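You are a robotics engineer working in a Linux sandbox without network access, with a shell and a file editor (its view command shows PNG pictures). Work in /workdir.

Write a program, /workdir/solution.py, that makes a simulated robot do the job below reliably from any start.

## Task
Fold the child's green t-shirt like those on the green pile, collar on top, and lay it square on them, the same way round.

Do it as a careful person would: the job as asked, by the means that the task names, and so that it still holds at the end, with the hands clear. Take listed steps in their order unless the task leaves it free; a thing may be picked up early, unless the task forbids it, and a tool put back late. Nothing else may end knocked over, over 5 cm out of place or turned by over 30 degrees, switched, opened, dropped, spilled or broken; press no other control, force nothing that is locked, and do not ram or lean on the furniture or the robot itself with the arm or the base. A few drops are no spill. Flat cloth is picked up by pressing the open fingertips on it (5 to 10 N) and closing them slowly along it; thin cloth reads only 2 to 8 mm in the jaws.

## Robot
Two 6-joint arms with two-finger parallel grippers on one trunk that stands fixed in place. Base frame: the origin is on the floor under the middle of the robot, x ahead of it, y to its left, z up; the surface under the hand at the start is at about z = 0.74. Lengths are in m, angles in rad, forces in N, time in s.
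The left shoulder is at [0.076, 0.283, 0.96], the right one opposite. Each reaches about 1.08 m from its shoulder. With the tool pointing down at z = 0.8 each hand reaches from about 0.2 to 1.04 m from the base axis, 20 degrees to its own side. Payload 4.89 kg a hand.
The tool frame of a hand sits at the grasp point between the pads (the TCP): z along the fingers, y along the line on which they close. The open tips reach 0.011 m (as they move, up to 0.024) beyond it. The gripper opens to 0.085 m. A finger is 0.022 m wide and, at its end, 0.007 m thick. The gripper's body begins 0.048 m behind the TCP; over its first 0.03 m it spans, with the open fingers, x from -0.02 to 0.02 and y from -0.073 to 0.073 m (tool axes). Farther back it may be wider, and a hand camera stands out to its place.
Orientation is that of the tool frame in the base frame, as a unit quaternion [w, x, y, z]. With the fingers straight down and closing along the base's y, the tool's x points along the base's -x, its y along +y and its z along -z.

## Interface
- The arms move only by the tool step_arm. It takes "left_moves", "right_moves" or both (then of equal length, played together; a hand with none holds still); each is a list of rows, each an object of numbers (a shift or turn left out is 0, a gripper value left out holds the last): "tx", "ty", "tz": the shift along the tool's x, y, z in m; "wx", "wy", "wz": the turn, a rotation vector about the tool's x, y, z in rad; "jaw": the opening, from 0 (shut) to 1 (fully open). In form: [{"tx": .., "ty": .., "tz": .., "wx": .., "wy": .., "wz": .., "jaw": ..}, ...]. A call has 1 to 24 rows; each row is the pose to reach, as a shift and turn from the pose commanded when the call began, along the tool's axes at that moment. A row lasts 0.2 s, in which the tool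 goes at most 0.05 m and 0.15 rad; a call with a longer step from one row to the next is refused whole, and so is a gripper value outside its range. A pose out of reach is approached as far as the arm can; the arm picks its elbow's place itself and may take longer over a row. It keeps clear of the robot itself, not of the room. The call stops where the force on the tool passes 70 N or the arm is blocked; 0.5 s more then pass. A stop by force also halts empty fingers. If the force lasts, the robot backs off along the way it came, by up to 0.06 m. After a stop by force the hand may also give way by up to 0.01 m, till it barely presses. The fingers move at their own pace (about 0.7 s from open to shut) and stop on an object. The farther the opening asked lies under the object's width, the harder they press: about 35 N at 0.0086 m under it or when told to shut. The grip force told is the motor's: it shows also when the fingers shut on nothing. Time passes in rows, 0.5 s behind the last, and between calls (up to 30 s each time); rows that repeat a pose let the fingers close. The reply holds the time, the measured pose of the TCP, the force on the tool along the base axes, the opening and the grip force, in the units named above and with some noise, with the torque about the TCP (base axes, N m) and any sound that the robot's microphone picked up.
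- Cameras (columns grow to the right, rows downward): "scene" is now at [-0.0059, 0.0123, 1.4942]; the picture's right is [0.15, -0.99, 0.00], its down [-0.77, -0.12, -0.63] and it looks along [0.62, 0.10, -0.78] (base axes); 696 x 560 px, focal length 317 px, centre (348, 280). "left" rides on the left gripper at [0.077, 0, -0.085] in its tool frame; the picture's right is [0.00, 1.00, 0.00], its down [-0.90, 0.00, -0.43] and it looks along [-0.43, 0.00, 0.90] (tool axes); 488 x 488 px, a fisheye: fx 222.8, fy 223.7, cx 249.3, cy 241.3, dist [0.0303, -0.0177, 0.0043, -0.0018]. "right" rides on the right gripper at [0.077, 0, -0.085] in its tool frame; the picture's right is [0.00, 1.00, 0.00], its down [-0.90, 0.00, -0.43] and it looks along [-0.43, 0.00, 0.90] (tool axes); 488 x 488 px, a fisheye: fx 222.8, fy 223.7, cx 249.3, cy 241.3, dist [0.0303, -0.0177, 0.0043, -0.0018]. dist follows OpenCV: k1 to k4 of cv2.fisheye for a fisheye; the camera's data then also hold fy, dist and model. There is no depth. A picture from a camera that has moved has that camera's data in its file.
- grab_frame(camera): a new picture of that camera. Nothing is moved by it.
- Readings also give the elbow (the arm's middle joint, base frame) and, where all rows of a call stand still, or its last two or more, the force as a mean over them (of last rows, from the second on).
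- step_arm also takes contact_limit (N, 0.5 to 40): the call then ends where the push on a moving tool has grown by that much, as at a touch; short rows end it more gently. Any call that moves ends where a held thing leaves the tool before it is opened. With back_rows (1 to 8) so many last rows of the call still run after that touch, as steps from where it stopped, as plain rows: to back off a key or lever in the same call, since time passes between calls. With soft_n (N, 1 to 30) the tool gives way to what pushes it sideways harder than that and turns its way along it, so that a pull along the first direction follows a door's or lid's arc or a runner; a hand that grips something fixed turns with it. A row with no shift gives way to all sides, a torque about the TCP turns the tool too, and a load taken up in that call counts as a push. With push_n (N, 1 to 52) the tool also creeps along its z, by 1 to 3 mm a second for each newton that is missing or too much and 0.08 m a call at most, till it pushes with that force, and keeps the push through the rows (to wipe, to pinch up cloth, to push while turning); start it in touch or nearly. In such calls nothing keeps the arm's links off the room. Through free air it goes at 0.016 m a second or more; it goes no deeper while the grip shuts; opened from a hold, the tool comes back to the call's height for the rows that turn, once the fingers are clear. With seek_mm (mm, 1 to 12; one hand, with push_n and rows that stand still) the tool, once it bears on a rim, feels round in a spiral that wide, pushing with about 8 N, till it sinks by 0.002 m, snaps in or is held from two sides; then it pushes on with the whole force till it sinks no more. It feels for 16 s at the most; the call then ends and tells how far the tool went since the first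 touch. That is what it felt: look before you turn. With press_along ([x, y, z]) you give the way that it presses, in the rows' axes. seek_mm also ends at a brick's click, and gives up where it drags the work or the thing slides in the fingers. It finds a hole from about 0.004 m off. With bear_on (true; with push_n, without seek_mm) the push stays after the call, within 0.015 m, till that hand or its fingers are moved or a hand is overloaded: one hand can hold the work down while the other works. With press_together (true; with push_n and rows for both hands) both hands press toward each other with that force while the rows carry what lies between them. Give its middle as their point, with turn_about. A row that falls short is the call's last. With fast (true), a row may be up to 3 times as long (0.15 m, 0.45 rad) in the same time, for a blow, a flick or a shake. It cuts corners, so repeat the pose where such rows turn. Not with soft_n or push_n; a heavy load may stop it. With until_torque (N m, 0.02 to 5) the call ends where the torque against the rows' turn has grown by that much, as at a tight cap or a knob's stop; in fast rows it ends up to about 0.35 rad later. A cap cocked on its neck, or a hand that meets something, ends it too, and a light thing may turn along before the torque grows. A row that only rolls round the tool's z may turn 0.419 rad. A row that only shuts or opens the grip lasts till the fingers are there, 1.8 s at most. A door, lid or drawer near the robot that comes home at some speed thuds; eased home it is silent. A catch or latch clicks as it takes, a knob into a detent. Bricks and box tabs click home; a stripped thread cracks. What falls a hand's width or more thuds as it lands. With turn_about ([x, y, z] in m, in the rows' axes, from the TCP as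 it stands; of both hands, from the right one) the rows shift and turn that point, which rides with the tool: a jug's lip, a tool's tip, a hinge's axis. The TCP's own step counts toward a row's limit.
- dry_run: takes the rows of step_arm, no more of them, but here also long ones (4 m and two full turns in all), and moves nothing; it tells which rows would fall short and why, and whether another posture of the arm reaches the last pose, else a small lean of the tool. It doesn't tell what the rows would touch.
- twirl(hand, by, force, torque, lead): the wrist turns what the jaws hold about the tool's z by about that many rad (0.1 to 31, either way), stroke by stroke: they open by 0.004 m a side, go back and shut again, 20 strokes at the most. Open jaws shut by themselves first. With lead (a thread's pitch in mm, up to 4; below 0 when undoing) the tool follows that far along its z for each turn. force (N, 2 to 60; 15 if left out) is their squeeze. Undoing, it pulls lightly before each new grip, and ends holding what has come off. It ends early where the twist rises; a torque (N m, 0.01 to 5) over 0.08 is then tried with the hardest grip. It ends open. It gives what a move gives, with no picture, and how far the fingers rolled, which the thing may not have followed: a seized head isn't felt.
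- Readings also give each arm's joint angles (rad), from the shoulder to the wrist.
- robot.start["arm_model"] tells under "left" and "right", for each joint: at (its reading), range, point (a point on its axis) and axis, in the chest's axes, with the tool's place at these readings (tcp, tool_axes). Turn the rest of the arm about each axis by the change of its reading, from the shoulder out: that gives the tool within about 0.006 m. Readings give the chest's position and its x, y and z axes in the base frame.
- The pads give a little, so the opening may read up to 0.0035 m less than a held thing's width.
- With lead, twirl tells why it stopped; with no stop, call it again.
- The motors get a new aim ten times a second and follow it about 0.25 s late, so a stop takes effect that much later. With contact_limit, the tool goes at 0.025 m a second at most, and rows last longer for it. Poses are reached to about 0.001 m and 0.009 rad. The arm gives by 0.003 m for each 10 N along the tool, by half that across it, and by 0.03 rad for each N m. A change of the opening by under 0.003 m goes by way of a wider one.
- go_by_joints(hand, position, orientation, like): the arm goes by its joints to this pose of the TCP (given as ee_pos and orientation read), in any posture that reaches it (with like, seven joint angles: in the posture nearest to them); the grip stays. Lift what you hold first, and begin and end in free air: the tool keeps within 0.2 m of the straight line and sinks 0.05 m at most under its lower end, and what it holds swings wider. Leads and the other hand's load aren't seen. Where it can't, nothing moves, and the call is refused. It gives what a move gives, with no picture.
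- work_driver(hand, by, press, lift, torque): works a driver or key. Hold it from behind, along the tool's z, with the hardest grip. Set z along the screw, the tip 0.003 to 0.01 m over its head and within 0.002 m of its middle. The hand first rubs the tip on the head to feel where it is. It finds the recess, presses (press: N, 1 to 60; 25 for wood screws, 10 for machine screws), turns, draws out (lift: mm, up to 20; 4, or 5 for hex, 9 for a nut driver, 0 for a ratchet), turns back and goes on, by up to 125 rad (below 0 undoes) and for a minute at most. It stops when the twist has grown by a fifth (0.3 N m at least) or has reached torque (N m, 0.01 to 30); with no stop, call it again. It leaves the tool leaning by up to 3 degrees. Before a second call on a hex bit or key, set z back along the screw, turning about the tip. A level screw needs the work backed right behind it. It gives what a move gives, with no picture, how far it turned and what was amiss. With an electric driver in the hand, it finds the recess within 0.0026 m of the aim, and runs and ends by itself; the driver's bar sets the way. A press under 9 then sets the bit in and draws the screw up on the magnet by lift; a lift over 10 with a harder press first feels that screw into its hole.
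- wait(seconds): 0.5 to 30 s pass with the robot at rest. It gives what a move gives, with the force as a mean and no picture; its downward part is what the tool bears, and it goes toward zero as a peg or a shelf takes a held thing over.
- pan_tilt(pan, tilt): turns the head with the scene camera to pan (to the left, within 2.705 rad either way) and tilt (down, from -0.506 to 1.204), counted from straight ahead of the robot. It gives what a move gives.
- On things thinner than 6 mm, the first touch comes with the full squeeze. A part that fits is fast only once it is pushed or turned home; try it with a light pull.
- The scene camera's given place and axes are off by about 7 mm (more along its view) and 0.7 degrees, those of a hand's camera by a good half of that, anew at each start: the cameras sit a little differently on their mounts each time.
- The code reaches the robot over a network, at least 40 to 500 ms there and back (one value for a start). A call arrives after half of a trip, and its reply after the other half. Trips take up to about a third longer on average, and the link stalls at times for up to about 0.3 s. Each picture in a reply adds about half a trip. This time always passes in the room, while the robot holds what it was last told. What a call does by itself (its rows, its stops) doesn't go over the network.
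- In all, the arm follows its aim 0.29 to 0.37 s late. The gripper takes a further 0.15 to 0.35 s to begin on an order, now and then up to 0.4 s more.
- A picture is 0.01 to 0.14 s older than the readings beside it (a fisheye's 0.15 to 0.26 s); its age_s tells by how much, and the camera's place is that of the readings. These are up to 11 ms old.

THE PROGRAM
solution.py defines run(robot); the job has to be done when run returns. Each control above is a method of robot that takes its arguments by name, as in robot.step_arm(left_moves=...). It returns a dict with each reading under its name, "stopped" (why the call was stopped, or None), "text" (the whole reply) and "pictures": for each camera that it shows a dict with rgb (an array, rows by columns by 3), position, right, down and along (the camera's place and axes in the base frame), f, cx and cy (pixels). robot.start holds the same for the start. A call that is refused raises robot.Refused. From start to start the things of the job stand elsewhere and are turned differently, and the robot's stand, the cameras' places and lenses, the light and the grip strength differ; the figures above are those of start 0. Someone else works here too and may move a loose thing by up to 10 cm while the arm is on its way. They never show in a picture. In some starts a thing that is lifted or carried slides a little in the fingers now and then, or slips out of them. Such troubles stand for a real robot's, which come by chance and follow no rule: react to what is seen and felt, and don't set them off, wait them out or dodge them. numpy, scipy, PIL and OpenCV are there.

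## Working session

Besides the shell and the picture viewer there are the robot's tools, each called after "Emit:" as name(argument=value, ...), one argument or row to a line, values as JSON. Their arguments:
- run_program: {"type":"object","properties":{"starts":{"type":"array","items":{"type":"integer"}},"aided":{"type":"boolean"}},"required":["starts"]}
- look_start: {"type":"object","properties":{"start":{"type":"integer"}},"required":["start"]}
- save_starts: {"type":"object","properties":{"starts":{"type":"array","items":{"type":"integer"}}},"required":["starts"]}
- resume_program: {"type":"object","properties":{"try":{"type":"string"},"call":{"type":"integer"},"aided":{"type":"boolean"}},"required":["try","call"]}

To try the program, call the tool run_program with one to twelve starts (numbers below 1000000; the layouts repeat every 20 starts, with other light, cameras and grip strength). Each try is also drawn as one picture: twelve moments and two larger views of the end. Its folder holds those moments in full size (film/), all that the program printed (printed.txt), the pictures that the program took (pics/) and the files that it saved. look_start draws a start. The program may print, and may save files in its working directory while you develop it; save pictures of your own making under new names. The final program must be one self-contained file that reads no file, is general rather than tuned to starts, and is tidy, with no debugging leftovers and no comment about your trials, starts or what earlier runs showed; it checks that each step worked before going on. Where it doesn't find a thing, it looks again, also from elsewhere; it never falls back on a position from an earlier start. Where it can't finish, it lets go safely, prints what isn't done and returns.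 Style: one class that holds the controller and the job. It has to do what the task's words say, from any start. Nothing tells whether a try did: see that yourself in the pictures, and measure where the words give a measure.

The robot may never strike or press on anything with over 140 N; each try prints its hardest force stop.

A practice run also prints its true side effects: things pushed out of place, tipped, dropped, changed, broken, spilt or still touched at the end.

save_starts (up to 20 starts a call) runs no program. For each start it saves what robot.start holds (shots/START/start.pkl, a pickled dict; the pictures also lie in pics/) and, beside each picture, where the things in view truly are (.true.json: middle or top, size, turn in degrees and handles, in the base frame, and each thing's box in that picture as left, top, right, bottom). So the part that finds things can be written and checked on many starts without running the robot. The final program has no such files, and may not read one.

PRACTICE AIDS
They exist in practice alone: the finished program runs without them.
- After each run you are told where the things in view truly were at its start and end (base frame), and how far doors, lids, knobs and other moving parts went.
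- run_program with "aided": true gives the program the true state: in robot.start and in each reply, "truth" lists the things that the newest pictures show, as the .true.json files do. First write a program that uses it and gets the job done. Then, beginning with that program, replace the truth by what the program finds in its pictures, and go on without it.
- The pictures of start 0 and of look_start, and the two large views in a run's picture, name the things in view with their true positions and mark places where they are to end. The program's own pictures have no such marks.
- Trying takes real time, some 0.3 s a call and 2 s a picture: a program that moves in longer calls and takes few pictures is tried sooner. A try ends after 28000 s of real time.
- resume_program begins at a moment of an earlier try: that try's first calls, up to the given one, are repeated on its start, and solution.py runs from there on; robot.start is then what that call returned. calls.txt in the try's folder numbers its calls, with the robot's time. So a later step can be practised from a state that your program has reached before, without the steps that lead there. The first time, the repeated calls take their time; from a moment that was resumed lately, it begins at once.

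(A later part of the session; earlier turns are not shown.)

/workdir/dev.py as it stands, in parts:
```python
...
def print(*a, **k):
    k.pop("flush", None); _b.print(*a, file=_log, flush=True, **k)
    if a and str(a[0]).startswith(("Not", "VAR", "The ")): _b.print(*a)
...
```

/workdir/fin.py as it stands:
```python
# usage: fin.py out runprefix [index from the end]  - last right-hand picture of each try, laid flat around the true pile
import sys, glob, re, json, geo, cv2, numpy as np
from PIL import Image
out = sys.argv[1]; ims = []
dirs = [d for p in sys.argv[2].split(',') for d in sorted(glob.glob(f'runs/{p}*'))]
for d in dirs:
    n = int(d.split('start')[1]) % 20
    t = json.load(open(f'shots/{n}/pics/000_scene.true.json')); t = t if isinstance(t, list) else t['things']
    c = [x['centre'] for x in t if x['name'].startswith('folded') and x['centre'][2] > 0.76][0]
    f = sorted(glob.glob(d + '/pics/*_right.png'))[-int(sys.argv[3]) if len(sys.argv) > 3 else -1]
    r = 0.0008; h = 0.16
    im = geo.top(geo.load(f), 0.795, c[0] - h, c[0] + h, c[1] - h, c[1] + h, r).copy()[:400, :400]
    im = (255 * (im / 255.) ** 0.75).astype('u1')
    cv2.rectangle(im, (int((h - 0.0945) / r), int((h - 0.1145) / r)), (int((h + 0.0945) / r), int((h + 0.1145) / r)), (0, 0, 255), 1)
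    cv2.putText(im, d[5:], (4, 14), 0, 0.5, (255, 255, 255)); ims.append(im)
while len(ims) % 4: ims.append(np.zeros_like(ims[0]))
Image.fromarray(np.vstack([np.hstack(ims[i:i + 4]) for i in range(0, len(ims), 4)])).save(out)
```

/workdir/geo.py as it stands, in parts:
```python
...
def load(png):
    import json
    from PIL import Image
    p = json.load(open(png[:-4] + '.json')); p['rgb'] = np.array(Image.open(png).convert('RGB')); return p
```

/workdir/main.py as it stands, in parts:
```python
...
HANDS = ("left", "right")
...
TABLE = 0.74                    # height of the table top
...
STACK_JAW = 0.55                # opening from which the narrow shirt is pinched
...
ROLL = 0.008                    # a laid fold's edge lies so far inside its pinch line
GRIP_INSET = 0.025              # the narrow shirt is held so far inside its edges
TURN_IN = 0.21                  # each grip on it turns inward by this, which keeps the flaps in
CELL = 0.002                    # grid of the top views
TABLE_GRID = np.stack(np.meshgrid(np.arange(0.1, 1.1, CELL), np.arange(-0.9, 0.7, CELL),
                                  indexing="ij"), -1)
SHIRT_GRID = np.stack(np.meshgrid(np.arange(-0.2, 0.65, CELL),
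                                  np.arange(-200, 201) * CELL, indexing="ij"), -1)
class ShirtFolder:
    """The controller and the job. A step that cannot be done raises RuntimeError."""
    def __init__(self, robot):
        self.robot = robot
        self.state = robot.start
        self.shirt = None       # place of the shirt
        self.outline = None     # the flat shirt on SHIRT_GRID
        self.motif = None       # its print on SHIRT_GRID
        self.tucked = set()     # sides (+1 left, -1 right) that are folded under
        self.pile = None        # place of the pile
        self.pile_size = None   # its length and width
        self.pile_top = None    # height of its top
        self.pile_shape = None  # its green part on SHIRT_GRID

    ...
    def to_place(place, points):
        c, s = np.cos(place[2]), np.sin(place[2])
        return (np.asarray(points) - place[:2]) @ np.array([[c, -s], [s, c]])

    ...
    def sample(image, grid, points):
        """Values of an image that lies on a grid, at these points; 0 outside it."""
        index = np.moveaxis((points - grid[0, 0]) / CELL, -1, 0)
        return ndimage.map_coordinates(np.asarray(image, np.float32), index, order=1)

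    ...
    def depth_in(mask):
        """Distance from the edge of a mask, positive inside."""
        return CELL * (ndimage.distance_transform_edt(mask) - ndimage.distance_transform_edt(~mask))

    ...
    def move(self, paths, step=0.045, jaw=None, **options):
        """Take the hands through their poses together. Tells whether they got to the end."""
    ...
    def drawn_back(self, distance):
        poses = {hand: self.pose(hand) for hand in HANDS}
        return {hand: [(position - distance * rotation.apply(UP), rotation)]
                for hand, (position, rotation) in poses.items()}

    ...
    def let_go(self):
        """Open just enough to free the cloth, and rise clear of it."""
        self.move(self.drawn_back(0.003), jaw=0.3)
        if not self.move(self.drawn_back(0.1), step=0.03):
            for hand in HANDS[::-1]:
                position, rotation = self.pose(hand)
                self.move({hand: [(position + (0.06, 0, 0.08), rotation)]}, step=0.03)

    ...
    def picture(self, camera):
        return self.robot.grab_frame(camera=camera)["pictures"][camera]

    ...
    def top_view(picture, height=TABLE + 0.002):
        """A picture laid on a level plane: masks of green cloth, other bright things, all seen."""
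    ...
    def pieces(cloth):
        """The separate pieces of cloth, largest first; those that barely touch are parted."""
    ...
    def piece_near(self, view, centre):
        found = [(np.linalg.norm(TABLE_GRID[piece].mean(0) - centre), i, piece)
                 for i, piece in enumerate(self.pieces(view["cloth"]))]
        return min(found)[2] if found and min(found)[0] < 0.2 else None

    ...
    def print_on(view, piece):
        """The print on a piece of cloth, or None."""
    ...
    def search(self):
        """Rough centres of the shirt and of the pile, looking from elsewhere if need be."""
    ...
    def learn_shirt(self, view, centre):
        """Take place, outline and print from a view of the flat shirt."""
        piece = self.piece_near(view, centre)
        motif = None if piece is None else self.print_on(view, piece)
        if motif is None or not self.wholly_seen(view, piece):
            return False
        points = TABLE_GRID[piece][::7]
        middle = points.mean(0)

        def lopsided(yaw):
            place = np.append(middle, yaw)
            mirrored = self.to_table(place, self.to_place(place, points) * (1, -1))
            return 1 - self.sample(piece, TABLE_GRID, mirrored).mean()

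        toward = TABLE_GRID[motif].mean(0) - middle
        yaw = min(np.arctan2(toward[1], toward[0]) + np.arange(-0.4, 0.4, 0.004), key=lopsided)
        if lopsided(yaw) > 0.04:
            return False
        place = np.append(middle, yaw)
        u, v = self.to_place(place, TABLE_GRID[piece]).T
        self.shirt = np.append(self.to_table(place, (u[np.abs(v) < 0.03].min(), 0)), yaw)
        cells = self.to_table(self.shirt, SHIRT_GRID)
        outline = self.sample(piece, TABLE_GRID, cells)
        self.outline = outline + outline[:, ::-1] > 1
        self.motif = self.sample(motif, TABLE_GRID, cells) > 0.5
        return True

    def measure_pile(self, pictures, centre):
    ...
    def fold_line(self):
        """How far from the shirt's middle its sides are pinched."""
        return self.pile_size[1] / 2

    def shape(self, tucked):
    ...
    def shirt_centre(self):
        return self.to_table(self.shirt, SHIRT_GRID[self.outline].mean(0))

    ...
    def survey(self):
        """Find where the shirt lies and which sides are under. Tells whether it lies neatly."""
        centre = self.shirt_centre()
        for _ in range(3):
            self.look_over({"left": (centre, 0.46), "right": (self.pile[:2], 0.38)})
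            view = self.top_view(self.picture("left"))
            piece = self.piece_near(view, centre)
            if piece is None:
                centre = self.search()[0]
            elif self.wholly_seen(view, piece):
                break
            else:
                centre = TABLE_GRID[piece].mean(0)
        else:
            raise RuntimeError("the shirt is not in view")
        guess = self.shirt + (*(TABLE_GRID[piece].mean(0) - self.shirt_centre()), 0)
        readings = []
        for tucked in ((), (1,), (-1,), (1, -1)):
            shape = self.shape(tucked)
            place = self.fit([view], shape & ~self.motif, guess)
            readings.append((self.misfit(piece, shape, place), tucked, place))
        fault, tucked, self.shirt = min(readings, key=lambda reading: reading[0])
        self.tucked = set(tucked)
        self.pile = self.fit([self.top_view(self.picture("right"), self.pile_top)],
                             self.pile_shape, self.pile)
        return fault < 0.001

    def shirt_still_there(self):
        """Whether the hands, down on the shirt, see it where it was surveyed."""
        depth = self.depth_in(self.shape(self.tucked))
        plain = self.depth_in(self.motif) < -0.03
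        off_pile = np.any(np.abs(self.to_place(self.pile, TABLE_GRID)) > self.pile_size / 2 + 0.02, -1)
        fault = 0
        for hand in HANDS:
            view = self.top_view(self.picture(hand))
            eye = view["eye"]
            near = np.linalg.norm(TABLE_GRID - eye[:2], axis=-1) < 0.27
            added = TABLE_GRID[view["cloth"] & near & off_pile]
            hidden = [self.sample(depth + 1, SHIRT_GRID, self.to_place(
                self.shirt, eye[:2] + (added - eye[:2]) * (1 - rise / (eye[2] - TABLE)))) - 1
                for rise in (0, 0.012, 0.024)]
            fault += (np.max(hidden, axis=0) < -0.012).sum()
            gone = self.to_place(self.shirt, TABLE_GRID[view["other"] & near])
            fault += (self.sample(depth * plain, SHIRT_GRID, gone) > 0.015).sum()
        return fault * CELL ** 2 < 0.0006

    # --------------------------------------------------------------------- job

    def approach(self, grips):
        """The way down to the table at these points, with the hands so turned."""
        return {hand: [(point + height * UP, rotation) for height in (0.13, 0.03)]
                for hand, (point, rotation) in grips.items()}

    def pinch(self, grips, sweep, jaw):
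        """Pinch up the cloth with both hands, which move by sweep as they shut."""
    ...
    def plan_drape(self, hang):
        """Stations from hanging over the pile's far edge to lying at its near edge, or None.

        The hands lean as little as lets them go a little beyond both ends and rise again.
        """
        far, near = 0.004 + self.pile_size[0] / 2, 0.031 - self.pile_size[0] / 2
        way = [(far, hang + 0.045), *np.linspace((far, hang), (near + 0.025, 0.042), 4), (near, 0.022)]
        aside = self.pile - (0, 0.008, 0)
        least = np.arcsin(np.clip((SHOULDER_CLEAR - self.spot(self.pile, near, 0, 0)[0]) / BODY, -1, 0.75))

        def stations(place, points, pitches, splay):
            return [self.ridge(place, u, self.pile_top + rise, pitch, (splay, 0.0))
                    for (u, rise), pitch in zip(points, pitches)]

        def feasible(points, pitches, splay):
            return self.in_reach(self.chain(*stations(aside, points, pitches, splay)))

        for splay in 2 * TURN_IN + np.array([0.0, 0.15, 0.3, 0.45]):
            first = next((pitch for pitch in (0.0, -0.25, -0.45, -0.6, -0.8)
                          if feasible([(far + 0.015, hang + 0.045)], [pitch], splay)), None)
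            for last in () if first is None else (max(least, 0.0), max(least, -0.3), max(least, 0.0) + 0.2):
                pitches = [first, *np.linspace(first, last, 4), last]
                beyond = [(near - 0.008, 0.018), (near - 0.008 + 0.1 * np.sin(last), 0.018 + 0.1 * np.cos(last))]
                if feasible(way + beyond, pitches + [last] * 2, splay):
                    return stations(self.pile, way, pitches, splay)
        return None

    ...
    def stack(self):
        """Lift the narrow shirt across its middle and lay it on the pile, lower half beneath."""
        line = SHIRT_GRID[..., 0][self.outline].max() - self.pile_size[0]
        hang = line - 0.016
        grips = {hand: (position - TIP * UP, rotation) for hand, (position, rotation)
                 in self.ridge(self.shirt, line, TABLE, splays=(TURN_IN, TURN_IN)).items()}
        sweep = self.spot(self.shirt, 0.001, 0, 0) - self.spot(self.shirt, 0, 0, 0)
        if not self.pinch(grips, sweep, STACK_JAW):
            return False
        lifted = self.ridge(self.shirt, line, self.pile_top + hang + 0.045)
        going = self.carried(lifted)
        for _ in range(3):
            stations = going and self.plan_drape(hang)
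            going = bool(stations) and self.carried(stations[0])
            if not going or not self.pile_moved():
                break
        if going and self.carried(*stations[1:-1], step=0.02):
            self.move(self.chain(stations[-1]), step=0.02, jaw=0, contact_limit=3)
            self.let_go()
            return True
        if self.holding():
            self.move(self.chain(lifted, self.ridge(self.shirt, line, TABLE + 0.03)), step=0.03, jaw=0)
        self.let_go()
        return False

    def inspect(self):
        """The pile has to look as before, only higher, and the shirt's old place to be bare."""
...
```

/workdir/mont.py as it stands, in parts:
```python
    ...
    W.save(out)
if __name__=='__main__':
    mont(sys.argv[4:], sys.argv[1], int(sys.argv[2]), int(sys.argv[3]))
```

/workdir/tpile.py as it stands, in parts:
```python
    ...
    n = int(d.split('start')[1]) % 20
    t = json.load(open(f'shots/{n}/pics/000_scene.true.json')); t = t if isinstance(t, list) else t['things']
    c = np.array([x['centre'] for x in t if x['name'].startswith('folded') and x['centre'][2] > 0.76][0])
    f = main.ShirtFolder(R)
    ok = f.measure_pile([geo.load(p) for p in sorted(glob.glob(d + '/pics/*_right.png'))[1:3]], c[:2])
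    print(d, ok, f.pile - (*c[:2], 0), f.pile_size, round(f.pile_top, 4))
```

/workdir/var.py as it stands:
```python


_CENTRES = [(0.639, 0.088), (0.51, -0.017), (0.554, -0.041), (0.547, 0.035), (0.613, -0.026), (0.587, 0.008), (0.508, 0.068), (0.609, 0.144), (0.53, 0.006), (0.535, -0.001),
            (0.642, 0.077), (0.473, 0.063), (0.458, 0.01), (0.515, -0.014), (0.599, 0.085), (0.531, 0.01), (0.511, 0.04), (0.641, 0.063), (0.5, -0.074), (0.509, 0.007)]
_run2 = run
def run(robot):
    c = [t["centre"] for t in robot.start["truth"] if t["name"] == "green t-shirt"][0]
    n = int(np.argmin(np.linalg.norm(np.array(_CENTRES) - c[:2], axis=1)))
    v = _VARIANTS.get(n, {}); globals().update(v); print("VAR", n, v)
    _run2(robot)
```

View /tmp/a.png

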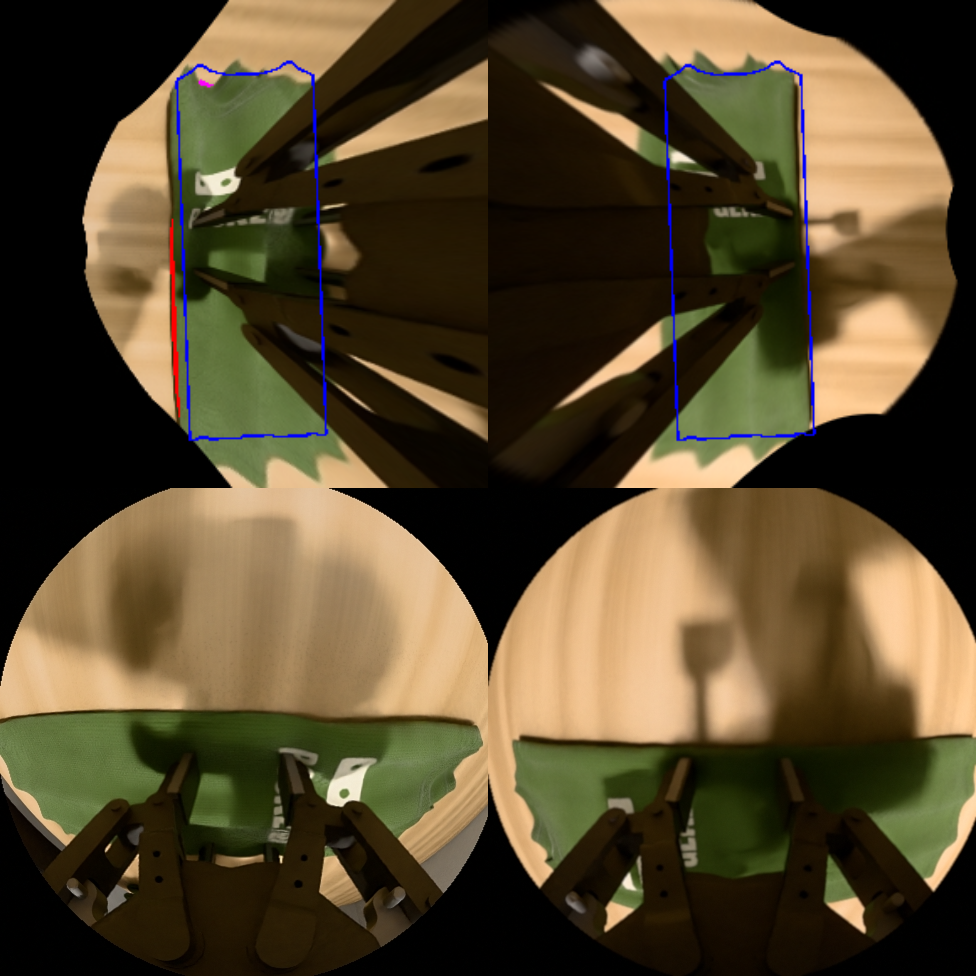

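```bash
cd /workdir && python - <<'EOF'
s = open('main.py').read()
s = s.replace('''        self.move(self.drawn_back(0.003), jaw=0.3)
''', '''        if min(self.state[hand + "_width"] for hand in HANDS) < 0.02:
            self.move(self.drawn_back(0.003), jaw=0.3)
''')
s = s.replace('''        self.tucked = set()     # sides''', '''        self.lying = None       # the shirt as last seen, on TABLE_GRID
        self.tucked = set()     # sides''')
s = s.replace('''        self.motif = self.sample(motif, TABLE_GRID, cells) > 0.5
''', '''        self.motif = self.sample(motif, TABLE_GRID, cells) > 0.5
        self.lying = piece
''')
s = s.replace('''        self.tucked = set(tucked)
''', '''        self.tucked, self.lying = set(tucked), piece
''')
i, j = s.index("    def shirt_still_there"), s.index("    # --------------------------------------------------------------------- job")
s = s[:i] + '''    def shirt_still_there(self):
        """Whether the hands, down on the shirt, see it where it was last seen from above."""
        depth = self.depth_in(self.lying)
        plain = self.sample(self.depth_in(self.motif) + 0.03, SHIRT_GRID,
                            self.to_place(self.shirt, TABLE_GRID)) < 0
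        off_pile = np.any(np.abs(self.to_place(self.pile, TABLE_GRID)) > self.pile_size / 2 + 0.02, -1)
        fault = 0
        for hand in HANDS:
            view = self.top_view(self.picture(hand))
            foot, height = view["eye"][:2], view["eye"][2] - TABLE
            near = np.linalg.norm(TABLE_GRID - foot, axis=-1) < 0.27
            green = TABLE_GRID[view["cloth"] & near & off_pile]
            inside = [self.sample(depth, TABLE_GRID, foot + (green - foot) * (1 - rise / height))
                      for rise in (0, 0.012, 0.024)]
            fault += (np.max(inside, axis=0) < -0.016).sum()
            fault += (view["other"] & near & plain & (depth > 0.018)).sum()
        return fault * CELL ** 2 < 0.0006

''' + s[j:]
s = s.replace('''GRIP_INSET =''', '''SPRING = 0.004                  # a side fold opens by this while the shirt hangs
BEND = 0.009                    # length that the last fold takes up
GRIP_INSET =''')
s = s.replace("        return self.pile_size[1] / 2\n", "        return self.pile_size[1] / 2 - SPRING\n")
s = s.replace("line = SHIRT_GRID[..., 0][self.outline].max() - self.pile_size[0]\n", "line = SHIRT_GRID[..., 0][self.outline].max() - self.pile_size[0] + BEND\n")
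s = s.replace("far, near = 0.004 + self.pile_size[0] / 2, 0.031 - self.pile_size[0] / 2", "far, near = 0.015 + self.pile_size[0] / 2, 0.034 - self.pile_size[0] / 2")
open('main.py','w').write(s)
EOF
cat > replay.py <<'EOF'
# offline replay of shirt_still_there on logged runs, also with the remembered shirt shifted
import sys, glob, re, numpy as np, geo, inspect, textwrap
from scipy import ndimage
import main as M
from multiprocessing import Pool
class R: start = {}
src = textwrap.dedent(inspect.getsource(M.ShirtFolder.shirt_still_there)).replace("return fault * CELL ** 2 < 0.0006", "return int(fault)")
ns = {}; exec(src, M.__dict__, ns)
def arr(s): return np.array([float(x) for x in s.split()])
def cases(d):
    L = open(d + '/log.txt').read().split('\n')
    pics = sorted(glob.glob(d + '/pics/*.png')); pics = [p for p in pics if '/000_' not in p]
    k = 0; st = None; recent = {}; first = None; out = []; seen = None
    for l in L:
        if re.match(r'\s+#\d+ pic', l):
            cam = l.split()[-1]; recent[cam] = pics[k]; assert cam in pics[k]; k += 1
        if l.startswith('<< learn_shirt -> True'): seen = first = recent['left']
        if l.startswith('<< survey'): seen = recent['left']
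        m = re.search(r'shirt \[(.*?)\] (set\(\)|\{.*?\}) pile \[(.*?)\] \[(.*?)\] (\S+)', l)
        if m: st = (arr(m[1]), eval(m[2]), arr(m[3]), arr(m[4]), float(m[5]))
        if l.startswith('<< shirt_still_there'): out.append((d, first, st, dict(recent), seen))
    return out
def one(c):
    d, first, st, recent, seen = c
    f = M.ShirtFolder(R)
    v = f.top_view(geo.load(first)); pc = f.pieces(v['cloth'])[0]
    assert f.learn_shirt(v, M.TABLE_GRID[pc].mean(0))
    f.shirt, f.tucked, f.pile, f.pile_size, f.pile_top = st
    lying = f.piece_near(f.top_view(geo.load(seen)), f.shirt_centre())
    views = {h: f.top_view(geo.load(recent[h])) for h in M.HANDS}
    f.picture = lambda h: h; f.top_view = lambda h: views[h]
    out = []
    for sh in ((0, 0), (15, 0), (-15, 0), (0, 15), (0, -15), (25, 0), (-25, 0)):
        f.lying = np.roll(lying, sh, (0, 1)); f.shirt = st[0] + (sh[0] * M.CELL, sh[1] * M.CELL, 0)
        out.append(ns['shirt_still_there'](f))
    return d, len(st[1]), out
if __name__ == '__main__':
    cs = [c for p in sys.argv[1].split(',') for d in sorted(glob.glob(f'runs/{p}*')) for c in cases(d)]
    res = Pool(2).map(one, cs)
    for n in range(3):
        a = np.array([r[2] for r in res if r[1] == n])
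        print(n, 'unmoved top', np.sort(a[:, 0])[-5:], 'share detected when shifted', (a[:, 1:] >= 150).mean(0).round(2))
EOF
time python replay.py 016,018,019; grep -h "misfit" runs/01[4689]*/log.txt | awk '{print $4}' | sort -g | awk '$1<0.01' | tail -12
```

```text
0 unmoved top [ 1  3 25 69 74] share detected when shifted [0.97 0.92 0.11 0.28 1.   1.  ]
1 unmoved top [ 1  1  4  7 80] share detected when shifted [0.97 1.   0.19 0.56 1.   1.  ]
2 unmoved top [ 3  3  6 26 64] share detected when shifted [0.73 0.05 1.   1.   1.   0.76]
0.0
0.0
0.0
0.0
4e-06
1.2e-05
1.6e-05
1.9999999999999998e-05
0.000128
0.00056
0.00058
0.003564
real	0m56.771s
user	1m48.730s
sys	0m1.916s
```

```bash
cd /workdir && sed -i 's/return fault < 0.001/return fault < 0.003/' main.py && cat > v.py <<'EOF'
_V = [dict(SPRING=0.004, TURN_IN=0.21, STACK_JAW=0.55), dict(SPRING=0.004, TURN_IN=0.25, STACK_JAW=0.65), dict(SPRING=0.0, TURN_IN=0.3, STACK_JAW=0.65)]
_VARIANTS = {0: _V[0], 4: _V[0], 6: _V[0], 12: _V[0], 10: _V[1], 2: _V[1], 13: _V[1], 19: _V[1], 17: _V[2], 5: _V[2], 11: _V[2], 18: _V[2]}
EOF
cat main.py dev.py var.py v.py > solution.py
cat > met.py <<'EOF'
# usage: met.py runprefix - size and place of the packet from the last right picture, against the true pile
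import sys, glob, re, json, geo, cv2, numpy as np, main as M
F = M.ShirtFolder
for d in [d for p in sys.argv[1].split(',') for d in sorted(glob.glob(f'runs/{p}*'))]:
    n = int(d.split('start')[1]) % 20
    t = json.load(open(f'shots/{n}/pics/000_scene.true.json'))['things']
    c = np.array([x['centre'] for x in t if x['name'].startswith('folded') and x['centre'][2] > 0.76][0])
    fs = sorted(glob.glob(d + '/pics/*_right.png')); out = []
    for f, z in ((fs[2], 0.772), (fs[-1], 0.79)):
        v = F.top_view(geo.load(f), z); pc = min(F.pieces(v['cloth']), key=lambda p: np.linalg.norm(M.TABLE_GRID[p].mean(0) - c[:2]))
        P = M.TABLE_GRID[pc]; lo, hi = P.min(0), P.max(0); mo = F.print_on(v, pc)
        a = cv2.minAreaRect(M.TABLE_GRID[mo].astype('f4'))[2]
        out.append((hi - lo + 0.002, (lo + hi) / 2, (a + 45) % 90 - 45, pc.sum()))
    (s0, c0, a0, n0), (s1, c1, a1, n1) = out
    line = '%s size %.3f x %.3f ratio %.2f %.2f area %.2f off %+.3f %+.3f yaw %+.0f' % (d[5:], *s1, *(s1 / s0), n1 / n0, *(c1 - c0), a1 - a0)
    try:
        L = open(d + '/log.txt').read(); g = re.findall(r'truth green t-shirt (\[.*?\]) (\[\[.*?\]\]) (\[.*?\]) (\S+)', L)[-1]
        mid, co, ne, tz = [np.array(eval(x)) for x in g]
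        line += ' | mid %+.3f hem %+.3f neck %+.3f z %.3f hemz %.3f top %.3f ' % (mid[0] - c[0], co[:2, 0].mean() - c[0], ne[0] - c[0], ne[2], co[:2, 2].mean(), tz) + re.findall(r'VAR \d+ (.*)', L)[0].replace("'", "")
    except Exception: pass
    print(line)
EOF
python met.py 019
```

```text
019_start200 size 0.214 x 0.200 ratio 1.01 1.12 area 1.04 off +0.007 +0.005 yaw -0
019_start201 size 0.218 x 0.192 ratio 1.01 1.04 area 0.96 off +0.001 +0.000 yaw -2
019_start202 size 0.204 x 0.172 ratio 0.94 0.95 area 0.90 off +0.000 +0.001 yaw +0
019_start203 size 0.224 x 0.196 ratio 1.03 1.07 area 1.02 off -0.005 -0.004 yaw -2
019_start204 size 0.212 x 0.208 ratio 0.99 1.16 area 1.07 off +0.005 +0.002 yaw -3
019_start205 size 0.212 x 0.202 ratio 0.99 1.11 area 1.01 off +0.005 +0.000 yaw +2
019_start206 size 0.218 x 0.214 ratio 0.99 1.15 area 1.05 off -0.003 +0.000 yaw +1
019_start207 size 0.212 x 0.202 ratio 0.98 1.12 area 0.99 off -0.004 -0.009 yaw -0
019_start208 size 0.220 x 0.202 ratio 1.03 1.11 area 1.05 off +0.007 +0.004 yaw -0
019_start209 size 0.220 x 0.200 ratio 1.00 1.09 area 1.00 off +0.000 +0.004 yaw +4
019_start210 size 0.212 x 0.210 ratio 0.99 1.17 area 1.05 off +0.005 +0.003 yaw +3
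019_start211 size 0.222 x 0.200 ratio 1.00 1.06 area 1.02 off -0.004 +0.004 yaw +5
```

Emit:
run_program(
  starts=[160,164,166,172,170,162,173,179,177,165,171,178],
  aided=true,
)

```text
start 160: the program ran to its end; ended at 87 s after 55 calls; force stops 0; side effects: none; picture: runs/020_start160/film.png
truly, at the start (base frame, m): green t-shirt middle [0.639, 0.088, 0.742], its own corners (two of the hem, then the upper outer ends) [[0.382, 0.212, 0.742], [0.44, -0.116, 0.742], [0.795, -0.141, 0.743], [0.708, 0.356, 0.743]], the middle of its top edge [0.839, 0.123, 0.742], 100% lying open; folded green t-shirt middle [0.5, -0.35, 0.771], turned -89.0 degrees; folded green t-shirt middle [0.51, -0.346, 0.75], turned -91.0 degrees
truly, at the end (base frame, m): green t-shirt middle [0.491, -0.35, 0.801], its own corners (two of the hem, then the upper outer ends) [[0.611, -0.323, 0.786], [0.588, -0.376, 0.79], [0.517, -0.312, 0.806], [0.515, -0.417, 0.794]], the middle of its top edge [0.593, -0.343, 0.796], 21% lying open; folded green t-shirt middle [0.5, -0.35, 0.771], turned -89.0 degrees; folded green t-shirt middle [0.51, -0.346, 0.75], turned -91.0 degrees
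VAR 0 {'SPRING': 0.004, 'TURN_IN': 0.21, 'STACK_JAW': 0.55}

start 164: the program ran to its end; ended at 120 s after 68 calls; force stops 0; side effects: none; picture: runs/020_start164/film.png
truly, at the start (base frame, m): green t-shirt middle [0.613, -0.026, 0.742], its own corners (two of the hem, then the upper outer ends) [[0.374, 0.129, 0.742], [0.39, -0.204, 0.742], [0.739, -0.273, 0.743], [0.716, 0.231, 0.743]], the middle of its top edge [0.816, -0.017, 0.742], 100% lying open; folded green t-shirt middle [0.45, -0.45, 0.771], turned -89.0 degrees; folded green t-shirt middle [0.46, -0.445, 0.75], turned -91.0 degrees
truly, at the end (base frame, m): green t-shirt middle [0.448, -0.455, 0.797], its own corners (two of the hem, then the upper outer ends) [[0.558, -0.425, 0.792], [0.543, -0.469, 0.794], [0.495, -0.409, 0.8], [0.491, -0.493, 0.791]], the middle of its top edge [0.553, -0.451, 0.792], 25% lying open; folded green t-shirt middle [0.45, -0.45, 0.771], turned -89.0 degrees; folded green t-shirt middle [0.46, -0.445, 0.75], turned -91.0 degrees
VAR 4 {'SPRING': 0.004, 'TURN_IN': 0.21, 'STACK_JAW': 0.55}

start 166: the program ran to its end; ended at 96 s after 55 calls; force stops 0; side effects: none; picture: runs/020_start166/film.png
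truly, at the start (base frame, m): green t-shirt middle [0.508, 0.068, 0.742], its own corners (two of the hem, then the upper outer ends) [[0.255, 0.199, 0.742], [0.305, -0.131, 0.742], [0.651, -0.163, 0.741], [0.585, 0.334, 0.742]], the middle of its top edge [0.709, 0.097, 0.742], 100% lying open; folded green t-shirt middle [0.4, -0.4, 0.771], turned -89.0 degrees; folded green t-shirt middle [0.41, -0.396, 0.75], turned -91.0 degrees; short divider middle [0.52, 0.598, 0.761], turned 0.0 degrees
truly, at the end (base frame, m): green t-shirt middle [0.395, -0.393, 0.799], its own corners (two of the hem, then the upper outer ends) [[0.492, -0.358, 0.787], [0.497, -0.429, 0.808], [0.413, -0.365, 0.798], [0.405, -0.454, 0.796]], the middle of its top edge [0.49, -0.387, 0.814], 23% lying open; folded green t-shirt middle [0.4, -0.4, 0.771], turned -89.0 degrees; folded green t-shirt middle [0.41, -0.396, 0.75], turned -91.0 degrees
VAR 6 {'SPRING': 0.004, 'TURN_IN': 0.21, 'STACK_JAW': 0.55}

start 172: the program ran to its end; ended at 78 s after 46 calls; force stops 0; side effects: none; picture: runs/020_start172/film.png
truly, at the start (base frame, m): green t-shirt middle [0.458, 0.01, 0.742], its own corners (two of the hem, then the upper outer ends) [[0.219, 0.166, 0.742], [0.235, -0.167, 0.742], [0.585, -0.236, 0.743], [0.561, 0.268, 0.743]], the middle of its top edge [0.661, 0.02, 0.742], 100% lying open; folded green t-shirt middle [0.35, -0.45, 0.771], turned -89.0 degrees; folded green t-shirt middle [0.36, -0.446, 0.75], turned -91.0 degrees
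truly, at the end (base frame, m): green t-shirt middle [0.464, 0.012, 0.767], its own corners (two of the hem, then the upper outer ends) [[0.434, 0.031, 0.742], [0.472, -0.024, 0.743], [0.475, 0.04, 0.753], [0.461, -0.038, 0.759]], the middle of its top edge [0.468, 0.018, 0.746], 17% lying open; folded green t-shirt middle [0.35, -0.45, 0.771], turned -89.0 degrees; folded green t-shirt middle [0.36, -0.446, 0.75], turned -91.0 degrees
VAR 12 {'SPRING': 0.004, 'TURN_IN': 0.21, 'STACK_JAW': 0.55}
Not done: the shirt is rumpled

start 170: the program ran to its end; ended at 95 s after 60 calls; force stops 0; side effects: none; picture: runs/020_start170/film.png
truly, at the start (base frame, m): green t-shirt middle [0.642, 0.077, 0.742], its own corners (two of the hem, then the upper outer ends) [[0.385, 0.2, 0.742], [0.444, -0.128, 0.742], [0.8, -0.151, 0.743], [0.71, 0.346, 0.743]], the middle of its top edge [0.842, 0.113, 0.742], 100% lying open; folded green t-shirt middle [0.5, -0.35, 0.771], turned -89.0 degrees; folded green t-shirt middle [0.51, -0.346, 0.75], turned -91.0 degrees; short divider middle [0.62, 0.648, 0.761], turned 0.0 degrees; divider holder middle [0.62, 0.67, 0.747], turned 0.0 degrees; long divider middle [0.62, 0.695, 0.761], turned 0.0 degrees
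truly, at the end (base frame, m): green t-shirt middle [0.485, -0.346, 0.8], its own corners (two of the hem, then the upper outer ends) [[0.595, -0.322, 0.783], [0.593, -0.351, 0.788], [0.514, -0.298, 0.802], [0.51, -0.424, 0.791]], the middle of its top edge [0.578, -0.341, 0.808], 22% lying open; folded green t-shirt middle [0.5, -0.35, 0.771], turned -89.0 degrees; folded green t-shirt middle [0.51, -0.346, 0.75], turned -91.0 degrees
VAR 10 {'SPRING': 0.004, 'TURN_IN': 0.25, 'STACK_JAW': 0.65}

start 162: the program ran to its end; ended at 100 s after 56 calls; force stops 0; side effects: none; picture: runs/020_start162/film.png
truly, at the start (base frame, m): green t-shirt middle [0.554, -0.041, 0.742], its own corners (two of the hem, then the upper outer ends) [[0.317, 0.118, 0.742], [0.329, -0.215, 0.742], [0.678, -0.289, 0.743], [0.66, 0.215, 0.743]], the middle of its top edge [0.757, -0.034, 0.742], 100% lying open; folded green t-shirt middle [0.4, -0.5, 0.771], turned -89.0 degrees; folded green t-shirt middle [0.41, -0.496, 0.75], turned -91.0 degrees; short divider middle [0.52, 0.498, 0.761], turned 0.0 degrees
truly, at the end (base frame, m): green t-shirt middle [0.388, -0.501, 0.799], its own corners (two of the hem, then the upper outer ends) [[0.498, -0.457, 0.789], [0.515, -0.525, 0.8], [0.408, -0.465, 0.798], [0.401, -0.559, 0.791]], the middle of its top edge [0.483, -0.499, 0.803], 23% lying open; folded green t-shirt middle [0.4, -0.5, 0.771], turned -89.0 degrees; folded green t-shirt middle [0.41, -0.496, 0.75], turned -91.0 degrees
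VAR 2 {'SPRING': 0.004, 'TURN_IN': 0.25, 'STACK_JAW': 0.65}

start 173: the program ran to its end; ended at 92 s after 56 calls; force stops 0; side effects: none; picture: runs/020_start173/film.png
truly, at the start (base frame, m): green t-shirt middle [0.515, -0.013, 0.742], its own corners (two of the hem, then the upper outer ends) [[0.3, 0.174, 0.742], [0.269, -0.157, 0.742], [0.606, -0.275, 0.743], [0.653, 0.227, 0.743]], the middle of its top edge [0.717, -0.032, 0.742], 100% lying open; folded green t-shirt middle [0.4, -0.45, 0.771], turned -89.0 degrees; folded green t-shirt middle [0.41, -0.445, 0.75], turned -91.0 degrees
truly, at the end (base frame, m): green t-shirt middle [0.396, -0.448, 0.798], its own corners (two of the hem, then the upper outer ends) [[0.497, -0.433, 0.786], [0.496, -0.477, 0.8], [0.415, -0.418, 0.806], [0.419, -0.471, 0.791]], the middle of its top edge [0.493, -0.428, 0.816], 23% lying open; folded green t-shirt middle [0.4, -0.45, 0.771], turned -89.0 degrees; folded green t-shirt middle [0.41, -0.445, 0.75], turned -91.0 degrees
VAR 13 {'SPRING': 0.004, 'TURN_IN': 0.25, 'STACK_JAW': 0.65}

start 179: the program ran to its end; ended at 83 s after 55 calls; force stops 0; side effects: none; picture: runs/020_start179/film.png
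truly, at the start (base frame, m): green t-shirt middle [0.509, 0.007, 0.742], its own corners (two of the hem, then the upper outer ends) [[0.277, 0.172, 0.742], [0.279, -0.161, 0.742], [0.625, -0.245, 0.743], [0.623, 0.26, 0.743]], the middle of its top edge [0.712, 0.008, 0.742], 100% lying open; folded green t-shirt middle [0.35, -0.4, 0.771], turned -89.0 degrees; folded green t-shirt middle [0.36, -0.396, 0.75], turned -91.0 degrees; short divider middle [0.47, 0.598, 0.761], turned 0.0 degrees
truly, at the end (base frame, m): green t-shirt middle [0.358, -0.397, 0.797], its own corners (two of the hem, then the upper outer ends) [[0.461, -0.375, 0.784], [0.466, -0.428, 0.79], [0.385, -0.347, 0.806], [0.418, -0.431, 0.799]], the middle of its top edge [0.446, -0.393, 0.811], 25% lying open; folded green t-shirt middle [0.35, -0.4, 0.771], turned -89.0 degrees; folded green t-shirt middle [0.36, -0.396, 0.75], turned -91.0 degrees
VAR 19 {'SPRING': 0.004, 'TURN_IN': 0.25, 'STACK_JAW': 0.65}

start 177: the program ran to its end; ended at 112 s after 59 calls; force stops 0; side effects: none; picture: runs/020_start177/film.png
truly, at the start (base frame, m): green t-shirt middle [0.641, 0.063, 0.742], its own corners (two of the hem, then the upper outer ends) [[0.447, 0.271, 0.742], [0.381, -0.055, 0.742], [0.704, -0.207, 0.743], [0.803, 0.288, 0.743]], the middle of its top edge [0.84, 0.023, 0.742], 100% lying open; folded green t-shirt middle [0.5, -0.4, 0.771], turned -89.0 degrees; folded green t-shirt middle [0.51, -0.396, 0.75], turned -91.0 degrees; short divider middle [0.62, 0.598, 0.761], turned 0.0 degrees
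truly, at the end (base frame, m): green t-shirt middle [0.494, -0.393, 0.8], its own corners (two of the hem, then the upper outer ends) [[0.601, -0.344, 0.789], [0.596, -0.415, 0.797], [0.526, -0.374, 0.806], [0.526, -0.401, 0.792]], the middle of its top edge [0.594, -0.396, 0.799], 25% lying open; folded green t-shirt middle [0.5, -0.4, 0.771], turned -89.0 degrees; folded green t-shirt middle [0.51, -0.396, 0.75], turned -91.0 degrees
VAR 17 {'SPRING': 0.0, 'TURN_IN': 0.3, 'STACK_JAW': 0.65}

start 165: the program ran to its end; ended at 98 s after 56 calls; force stops 0; side effects: none; picture: runs/020_start165/film.png
truly, at the start (base frame, m): green t-shirt middle [0.587, 0.008, 0.742], its own corners (two of the hem, then the upper outer ends) [[0.347, 0.163, 0.742], [0.364, -0.17, 0.742], [0.714, -0.238, 0.743], [0.689, 0.266, 0.743]], the middle of its top edge [0.79, 0.019, 0.742], 100% lying open; folded green t-shirt middle [0.5, -0.45, 0.771], turned -89.0 degrees; folded green t-shirt middle [0.51, -0.446, 0.75], turned -91.0 degrees
truly, at the end (base frame, m): green t-shirt middle [0.503, -0.449, 0.798], its own corners (two of the hem, then the upper outer ends) [[0.603, -0.435, 0.792], [0.639, -0.497, 0.782], [0.519, -0.427, 0.803], [0.534, -0.509, 0.793]], the middle of its top edge [0.596, -0.451, 0.799], 24% lying open; folded green t-shirt middle [0.5, -0.45, 0.771], turned -89.0 degrees; folded green t-shirt middle [0.51, -0.446, 0.75], turned -91.0 degrees
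VAR 5 {'SPRING': 0.0, 'TURN_IN': 0.3, 'STACK_JAW': 0.65}

start 171: the program ran to its end; ended at 103 s after 55 calls; force stops 0; side effects: none; picture: runs/020_start171/film.png
truly, at the start (base frame, m): green t-shirt middle [0.473, 0.063, 0.742], its own corners (two of the hem, then the upper outer ends) [[0.279, 0.272, 0.742], [0.213, -0.054, 0.742], [0.535, -0.207, 0.743], [0.636, 0.287, 0.743]], the middle of its top edge [0.672, 0.022, 0.742], 100% lying open; folded green t-shirt middle [0.35, -0.4, 0.771], turned -89.0 degrees; folded green t-shirt middle [0.36, -0.396, 0.75], turned -91.0 degrees
truly, at the end (base frame, m): green t-shirt middle [0.349, -0.4, 0.796], its own corners (two of the hem, then the upper outer ends) [[0.452, -0.376, 0.791], [0.427, -0.423, 0.807], [0.402, -0.372, 0.811], [0.393, -0.42, 0.787]], the middle of its top edge [0.452, -0.381, 0.794], 25% lying open; folded green t-shirt middle [0.35, -0.4, 0.771], turned -89.0 degrees; folded green t-shirt middle [0.36, -0.396, 0.75], turned -91.0 degrees
VAR 11 {'SPRING': 0.0, 'TURN_IN': 0.3, 'STACK_JAW': 0.65}

start 178: the program ran to its end; ended at 96 s after 55 calls; force stops 0; side effects: none; picture: runs/020_start178/film.png
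truly, at the start (base frame, m): green t-shirt middle [0.5, -0.074, 0.742], its own corners (two of the hem, then the upper outer ends) [[0.272, 0.096, 0.742], [0.266, -0.237, 0.742], [0.61, -0.328, 0.743], [0.619, 0.176, 0.743]], the middle of its top edge [0.703, -0.078, 0.742], 100% lying open; folded green t-shirt middle [0.4, -0.5, 0.771], turned -89.0 degrees; folded green t-shirt middle [0.41, -0.496, 0.75], turned -91.0 degrees; short divider middle [0.52, 0.498, 0.761], turned 0.0 degrees
truly, at the end (base frame, m): green t-shirt middle [0.399, -0.503, 0.798], its own corners (two of the hem, then the upper outer ends) [[0.507, -0.481, 0.788], [0.511, -0.533, 0.789], [0.42, -0.456, 0.808], [0.43, -0.526, 0.786]], the middle of its top edge [0.498, -0.497, 0.8], 24% lying open; folded green t-shirt middle [0.4, -0.5, 0.771], turned -89.0 degrees; folded green t-shirt middle [0.41, -0.496, 0.75], turned -91.0 degrees
VAR 18 {'SPRING': 0.0, 'TURN_IN': 0.3, 'STACK_JAW': 0.65}
```

```bash
cd /workdir; python met.py 020; python fin.py /tmp/f20.png 020; sed -n '/>> stack/,$p' runs/020_start172/log.txt | cut -c1-420 | grep -v "fit ->" ; echo ------; grep -v "fit ->\|truth\| pic " runs/020_start164/log.txt | cut -c1-200 | sed -n 8,70p
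```

```text
020_start160 size 0.218 x 0.178 ratio 0.98 0.96 area 0.93 off +0.004 -0.002 yaw -2 | mid -0.009 hem +0.099 neck +0.093 z 0.796 hemz 0.788 top 0.831 {SPRING: 0.004, TURN_IN: 0.21, STACK_JAW: 0.55}
020_start162 size 0.230 x 0.182 ratio 1.05 0.98 area 0.97 off +0.005 -0.002 yaw +1 | mid -0.012 hem +0.106 neck +0.083 z 0.803 hemz 0.794 top 0.823 {SPRING: 0.004, TURN_IN: 0.25, STACK_JAW: 0.65}
020_start164 size 0.220 x 0.190 ratio 1.01 1.03 area 1.02 off +0.009 -0.007 yaw -3 | mid -0.002 hem +0.100 neck +0.103 z 0.792 hemz 0.793 top 0.819 {SPRING: 0.004, TURN_IN: 0.21, STACK_JAW: 0.55}
020_start165 size 0.236 x 0.184 ratio 1.09 1.01 area 1.02 off +0.016 -0.001 yaw -3 | mid +0.003 hem +0.121 neck +0.096 z 0.799 hemz 0.787 top 0.827 {SPRING: 0.0, TURN_IN: 0.3, STACK_JAW: 0.65}
020_start166 size 0.216 x 0.196 ratio 0.99 1.07 area 1.00 off +0.003 +0.004 yaw -4 | mid -0.005 hem +0.094 neck +0.090 z 0.814 hemz 0.798 top 0.824 {SPRING: 0.004, TURN_IN: 0.21, STACK_JAW: 0.55}
>> stack []
   #34 step t=52.6 real=511  | l [0.462 0.069 0.769] Fz2.5 w0.0472 g0 | r [ 0.464 -0.034  0.768] Fz0.4 w0.0476 g1 
   #35 step t=54.3 real=536  | l [0.462 0.069 0.768] Fz4.8 w0.0472 g0 | r [ 0.464 -0.035  0.766] Fz9.5 w0.0482 g3 
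   #36 pic left
      truth green t-shirt [0.459, 0.01, 0.747] [[0.229, 0.006, 0.742], [0.234, -0.013, 0.741], [0.574, 0.039, 0.745], [0.564, 0.001, 0.741]] [0.656, 0.023, 0.742] 0.764
   #37 pic right
<< shirt_still_there -> True
   #38 step t=63.1 real=691  | l [0.463 0.069 0.77 ] Fz5.9 w0.0084 g7 | r [ 0.465 -0.034  0.77 ] Fz8.2 w0.0063 g24 
<< pinch -> True
   #39 step t=66.0 real=745  | l [0.459 0.062 1.067] Fz-0.3 w0.0079 g6 | r [ 0.466 -0.03   1.067] Fz-0.5 w0.0063 g24 
   #40 step t=69.0 real=803  | l [0.46  0.076 0.791] Fz0.9 w0.0079 g7 | r [ 0.469 -0.041  0.793] Fz1.4 w0.0063 g24 
   #41 step t=70.7 real=832  | l [0.459 0.076 0.793] Fz0.3 w0.0258 g0 | r [ 0.469 -0.041  0.795] Fz0.6 w0.0259 g0 
   #42 step t=72.4 real=851  | l [0.456 0.116 0.882] Fz-0.3 w0.0258 g0 | r [ 0.466 -0.042  0.897] Fz-0.5 w0.0259 g0 
<< stack -> False shirt [ 0.2217 -0.      0.0497] {1, -1} pile [ 0.344  -0.452   0.0337] [0.2158 0.1791] 0.7744916194690353
>> survey []
   #43 dry every row is in reach
   #44 step t=75.9 real=855  | l [0.526 0.013 1.118] Fz-0.8 w0.0851 g0 | r [ 0.418 -0.453  1.033] Fz-0.7 w0.0851 g0 
   #45 pic left
      truth green t-shirt [0.464, 0.012, 0.767] [[0.434, 0.031, 0.742], [0.472, -0.024, 0.743], [0.475, 0.04, 0.753], [0.461, -0.038, 0.759]] [0.468, 0.018, 0.746] 0.803
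   #46 pic right
<< survey -> False shirt [ 0.2155 -0.0256  0.1641] {1, -1} pile [ 0.3439 -0.4521  0.0337] [0.2158 0.1791] 0.7744916194690353
Not done: the shirt is rumpled
------
<< measure_pile -> True
<< first_look -> None shirt [ 0.368  -0.0349  0.0438] set() pile [ 0.4442 -0.4496  0.04  ] [0.2118 0.1779] 0.7786343042799023
>> tuck [1]
   #8 dry every row is in reach
   #9 step t=12.2 real=38  | l [0.767 0.068 0.77 ] Fz0.1 w0.0425 g0 | r [0.389 0.05  0.771] Fz0.7 w0.0418 g0 
   #10 step t=14.2 real=58  | l [0.767 0.067 0.764] Fz8.8 w0.0427 g2 | r [0.389 0.05  0.765] Fz8.7 w0.0426 g1 
<< shirt_still_there -> True
   #13 step t=18.2 real=134  | l [0.768 0.048 0.766] Fz7.0 w0.0049 g6 | r [0.39  0.032 0.767] Fz6.9 w0.0057 g4 
<< pinch -> True
   #14 step t=23.0 real=207  | l [0.765 0.046 0.771] Fz1.5 w0.0053 g7 | r [0.39  0.029 0.77 ] Fz1.6 w0.0030 g36 
   #15 step t=25.1 real=232  | l [0.766 0.046 0.772] Fz-0.7 w0.0251 g0 | r [0.39  0.029 0.773] Fz-0.9 w0.0251 g0 
   #16 step t=27.1 real=247  | l [0.766 0.045 0.872] Fz0.7 w0.0251 g0 | r [0.39  0.03  0.873] Fz-0.7 w0.0251 g0 
<< tuck -> None shirt [ 0.368  -0.0349  0.0438] set() pile [ 0.4442 -0.4496  0.04  ] [0.2118 0.1779] 0.7786343042799023
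>> survey []
   #17 dry every row is in reach
   #18 step t=31.0 real=250  | l [ 0.671 -0.021  1.116] Fz0.0 w0.0852 g0 | r [ 0.522 -0.449  1.033] Fz-0.6 w0.0853 g0 
<< survey -> True shirt [ 0.3691 -0.0296  0.0365] {1} pile [ 0.444  -0.4498  0.0374] [0.2118 0.1779] 0.7786343042799023
>> tuck [-1]
   #21 dry every row is in reach
   #22 step t=38.4 real=276  | l [ 0.395 -0.113  0.769] Fz-0.5 w0.0427 g0 | r [ 0.772 -0.1    0.769] Fz-0.2 w0.0428 g0 
   #23 step t=40.4 real=300  | l [ 0.395 -0.112  0.764] Fz6.2 w0.0427 g0 | r [ 0.772 -0.1    0.764] Fz7.4 w0.0433 g1 
<< shirt_still_there -> True
   #26 step t=45.2 real=390  | l [ 0.395 -0.093  0.766] Fz6.1 w0.0037 g35 | r [ 0.772 -0.08   0.766] Fz7.4 w0.0037 g36 
<< pinch -> True
   #27 step t=50.1 real=472  | l [ 0.395 -0.092  0.77 ] Fz2.9 w0.0037 g36 | r [ 0.773 -0.08   0.772] Fz4.0 w0.0037 g36 
   #28 step t=52.2 real=504  | l [ 0.396 -0.093  0.772] Fz0.1 w0.0257 g0 | r [ 0.772 -0.08   0.772] Fz0.2 w0.0258 g0 
   #29 step t=54.2 real=520  | l [ 0.397 -0.093  0.872] Fz0.2 w0.0257 g0 | r [ 0.774 -0.079  0.873] Fz-0.5 w0.0258 g0 
<< tuck -> None shirt [ 0.3691 -0.0296  0.0365] {1} pile [ 0.444  -0.4498  0.0374] [0.2118 0.1779] 0.7786343042799023
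>> survey []
   #30 dry every row is in reach
   #31 step t=57.9 real=524  | l [ 0.672 -0.022  1.114] Fz0.5 w0.0852 g0 | r [ 0.519 -0.451  1.036] Fz0.1 w0.0851 g0 
<< survey -> True shirt [ 0.3699 -0.0295  0.0395] {1, -1} pile [ 0.444  -0.4497  0.0371] [0.2118 0.1779] 0.7786343042799023
>> stack []
   #34 step t=65.6 real=550  | l [0.609 0.039 0.771] Fz0.1 w0.0473 g0 | r [ 0.617 -0.065  0.768] Fz4.1 w0.0470 g0 
   #35 step t=68.6 real=590  | l [0.608 0.038 0.769] Fz2.8 w0.0473 g0 | r [ 0.618 -0.065  0.767] Fz9.3 w0.0466 g2 
   #36 step t=70.6 real=614  | l [0.608 0.037 0.767] Fz3.1 w0.0473 g0 | r [ 0.618 -0.065  0.767] Fz9.3 w0.0466 g2 
<< shirt_still_there -> True
   #39 step t=79.8 real=767  | l [0.609 0.038 0.77 ] Fz5.3 w0.0078 g12 | r [ 0.619 -0.065  0.77 ] Fz8.4 w0.0076 g10 
<< pinch -> True
   #40 step t=83.3 real=830  | l [0.608 0.033 1.07 ] Fz0.4 w0.0078 g12 | r [ 0.617 -0.062  1.071] Fz0.0 w0.0073 g10 
   #41 dry left hand would fall short: row 1 (row 1: joint 3 at its end (1 is at the shoulder); short by 0.017 m and 0.0 
   #42 dry every row is in reach
   #43 dry every row is in reach
   #44 step t=88.5 real=893  | l [ 0.558 -0.384  1.072] Fz-0.9 w0.0078 g12 | r [ 0.557 -0.499  1.074] Fz0.2 w0.0073 g9 
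<< pile_moved -> True
   #47 dry every row is in reach
   #48 dry every row is in reach
   #49 step t=92.6 real=943  | l [ 0.566 -0.366  1.073] Fz-0.3 w0.0078 g12 | r [ 0.572 -0.479  1.075] Fz-0.9 w0.0073 g9 
<< pile_moved -> True
   #52 dry left hand would fall short: row 1 (row 1: joint 3 at its end (1 is at the shoulder); short by 0.019 m and 0.01
   #53 dry every row is in reach
   #54 dry every row is in reach
   #55 step t=97.7 real=993  | l [ 0.562 -0.388  1.072] Fz-0.4 w0.0078 g11 | r [ 0.565 -0.501  1.075] Fz-0.1 w0.0073 g9 
<< pile_moved -> True
   #58 step t=104.2 real=1071  | l [ 0.399 -0.392  0.841] Fz0.0 w0.0074 g12 | r [ 0.404 -0.505  0.844] Fz-0.5 w0.0073 g9 
   #59 step t=107.7 real=1103  | l [ 0.373 -0.393  0.823] Fz2.5 w0.0078 g12 | r [ 0.376 -0.506  0.825] Fz0.4 w0.0073 g10 
   #60 step t=109.7 real=1118  | l [ 0.373 -0.392  0.826] Fz-0.5 w0.0256 g0 | r [ 0.376 -0.506  0.828] Fz1.3 w0.0253 g0 
   #61 step t=111.7 real=1127  | l [ 0.372 -0.351  0.917] Fz-0.4 w0.0256 g0 | r [ 0.374 -0.508  0.928] Fz-0.5 w0.0253 g0 
<< stack -> True shirt [ 0.3699 -0.0295  0.0395] {1, -1} pile [ 0.4477 -0.4331  0.0452] [0.2118 0.1779] 0.7786343042799023
>> inspect []
   #62 dry every row is in reach
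   #63 step t=116.0 real=1131  | l [ 0.673 -0.021  1.116] Fz0.4 w0.0855 g0 | r [ 0.526 -0.332  1.035] Fz0.2 w0.0850 g0 
   #66 dry every row is in reachTraceback (most recent call last):
  File "/workdir/met.py", line 12, in <module>
    a = cv2.minAreaRect(M.TABLE_GRID[mo].astype('f4'))[2]
        ~~~~~~~~~~~~~~~^^^^^^^^^^^^^^^^^^^^^^^^^^^^^^^
cv2.error: OpenCV(4.12.0) /io/opencv/modules/imgproc/src/convhull.cpp:143: error: (-215:Assertion failed) total >= 0 && (depth == CV_32F || depth == CV_32S) in function 'convexHull'
```

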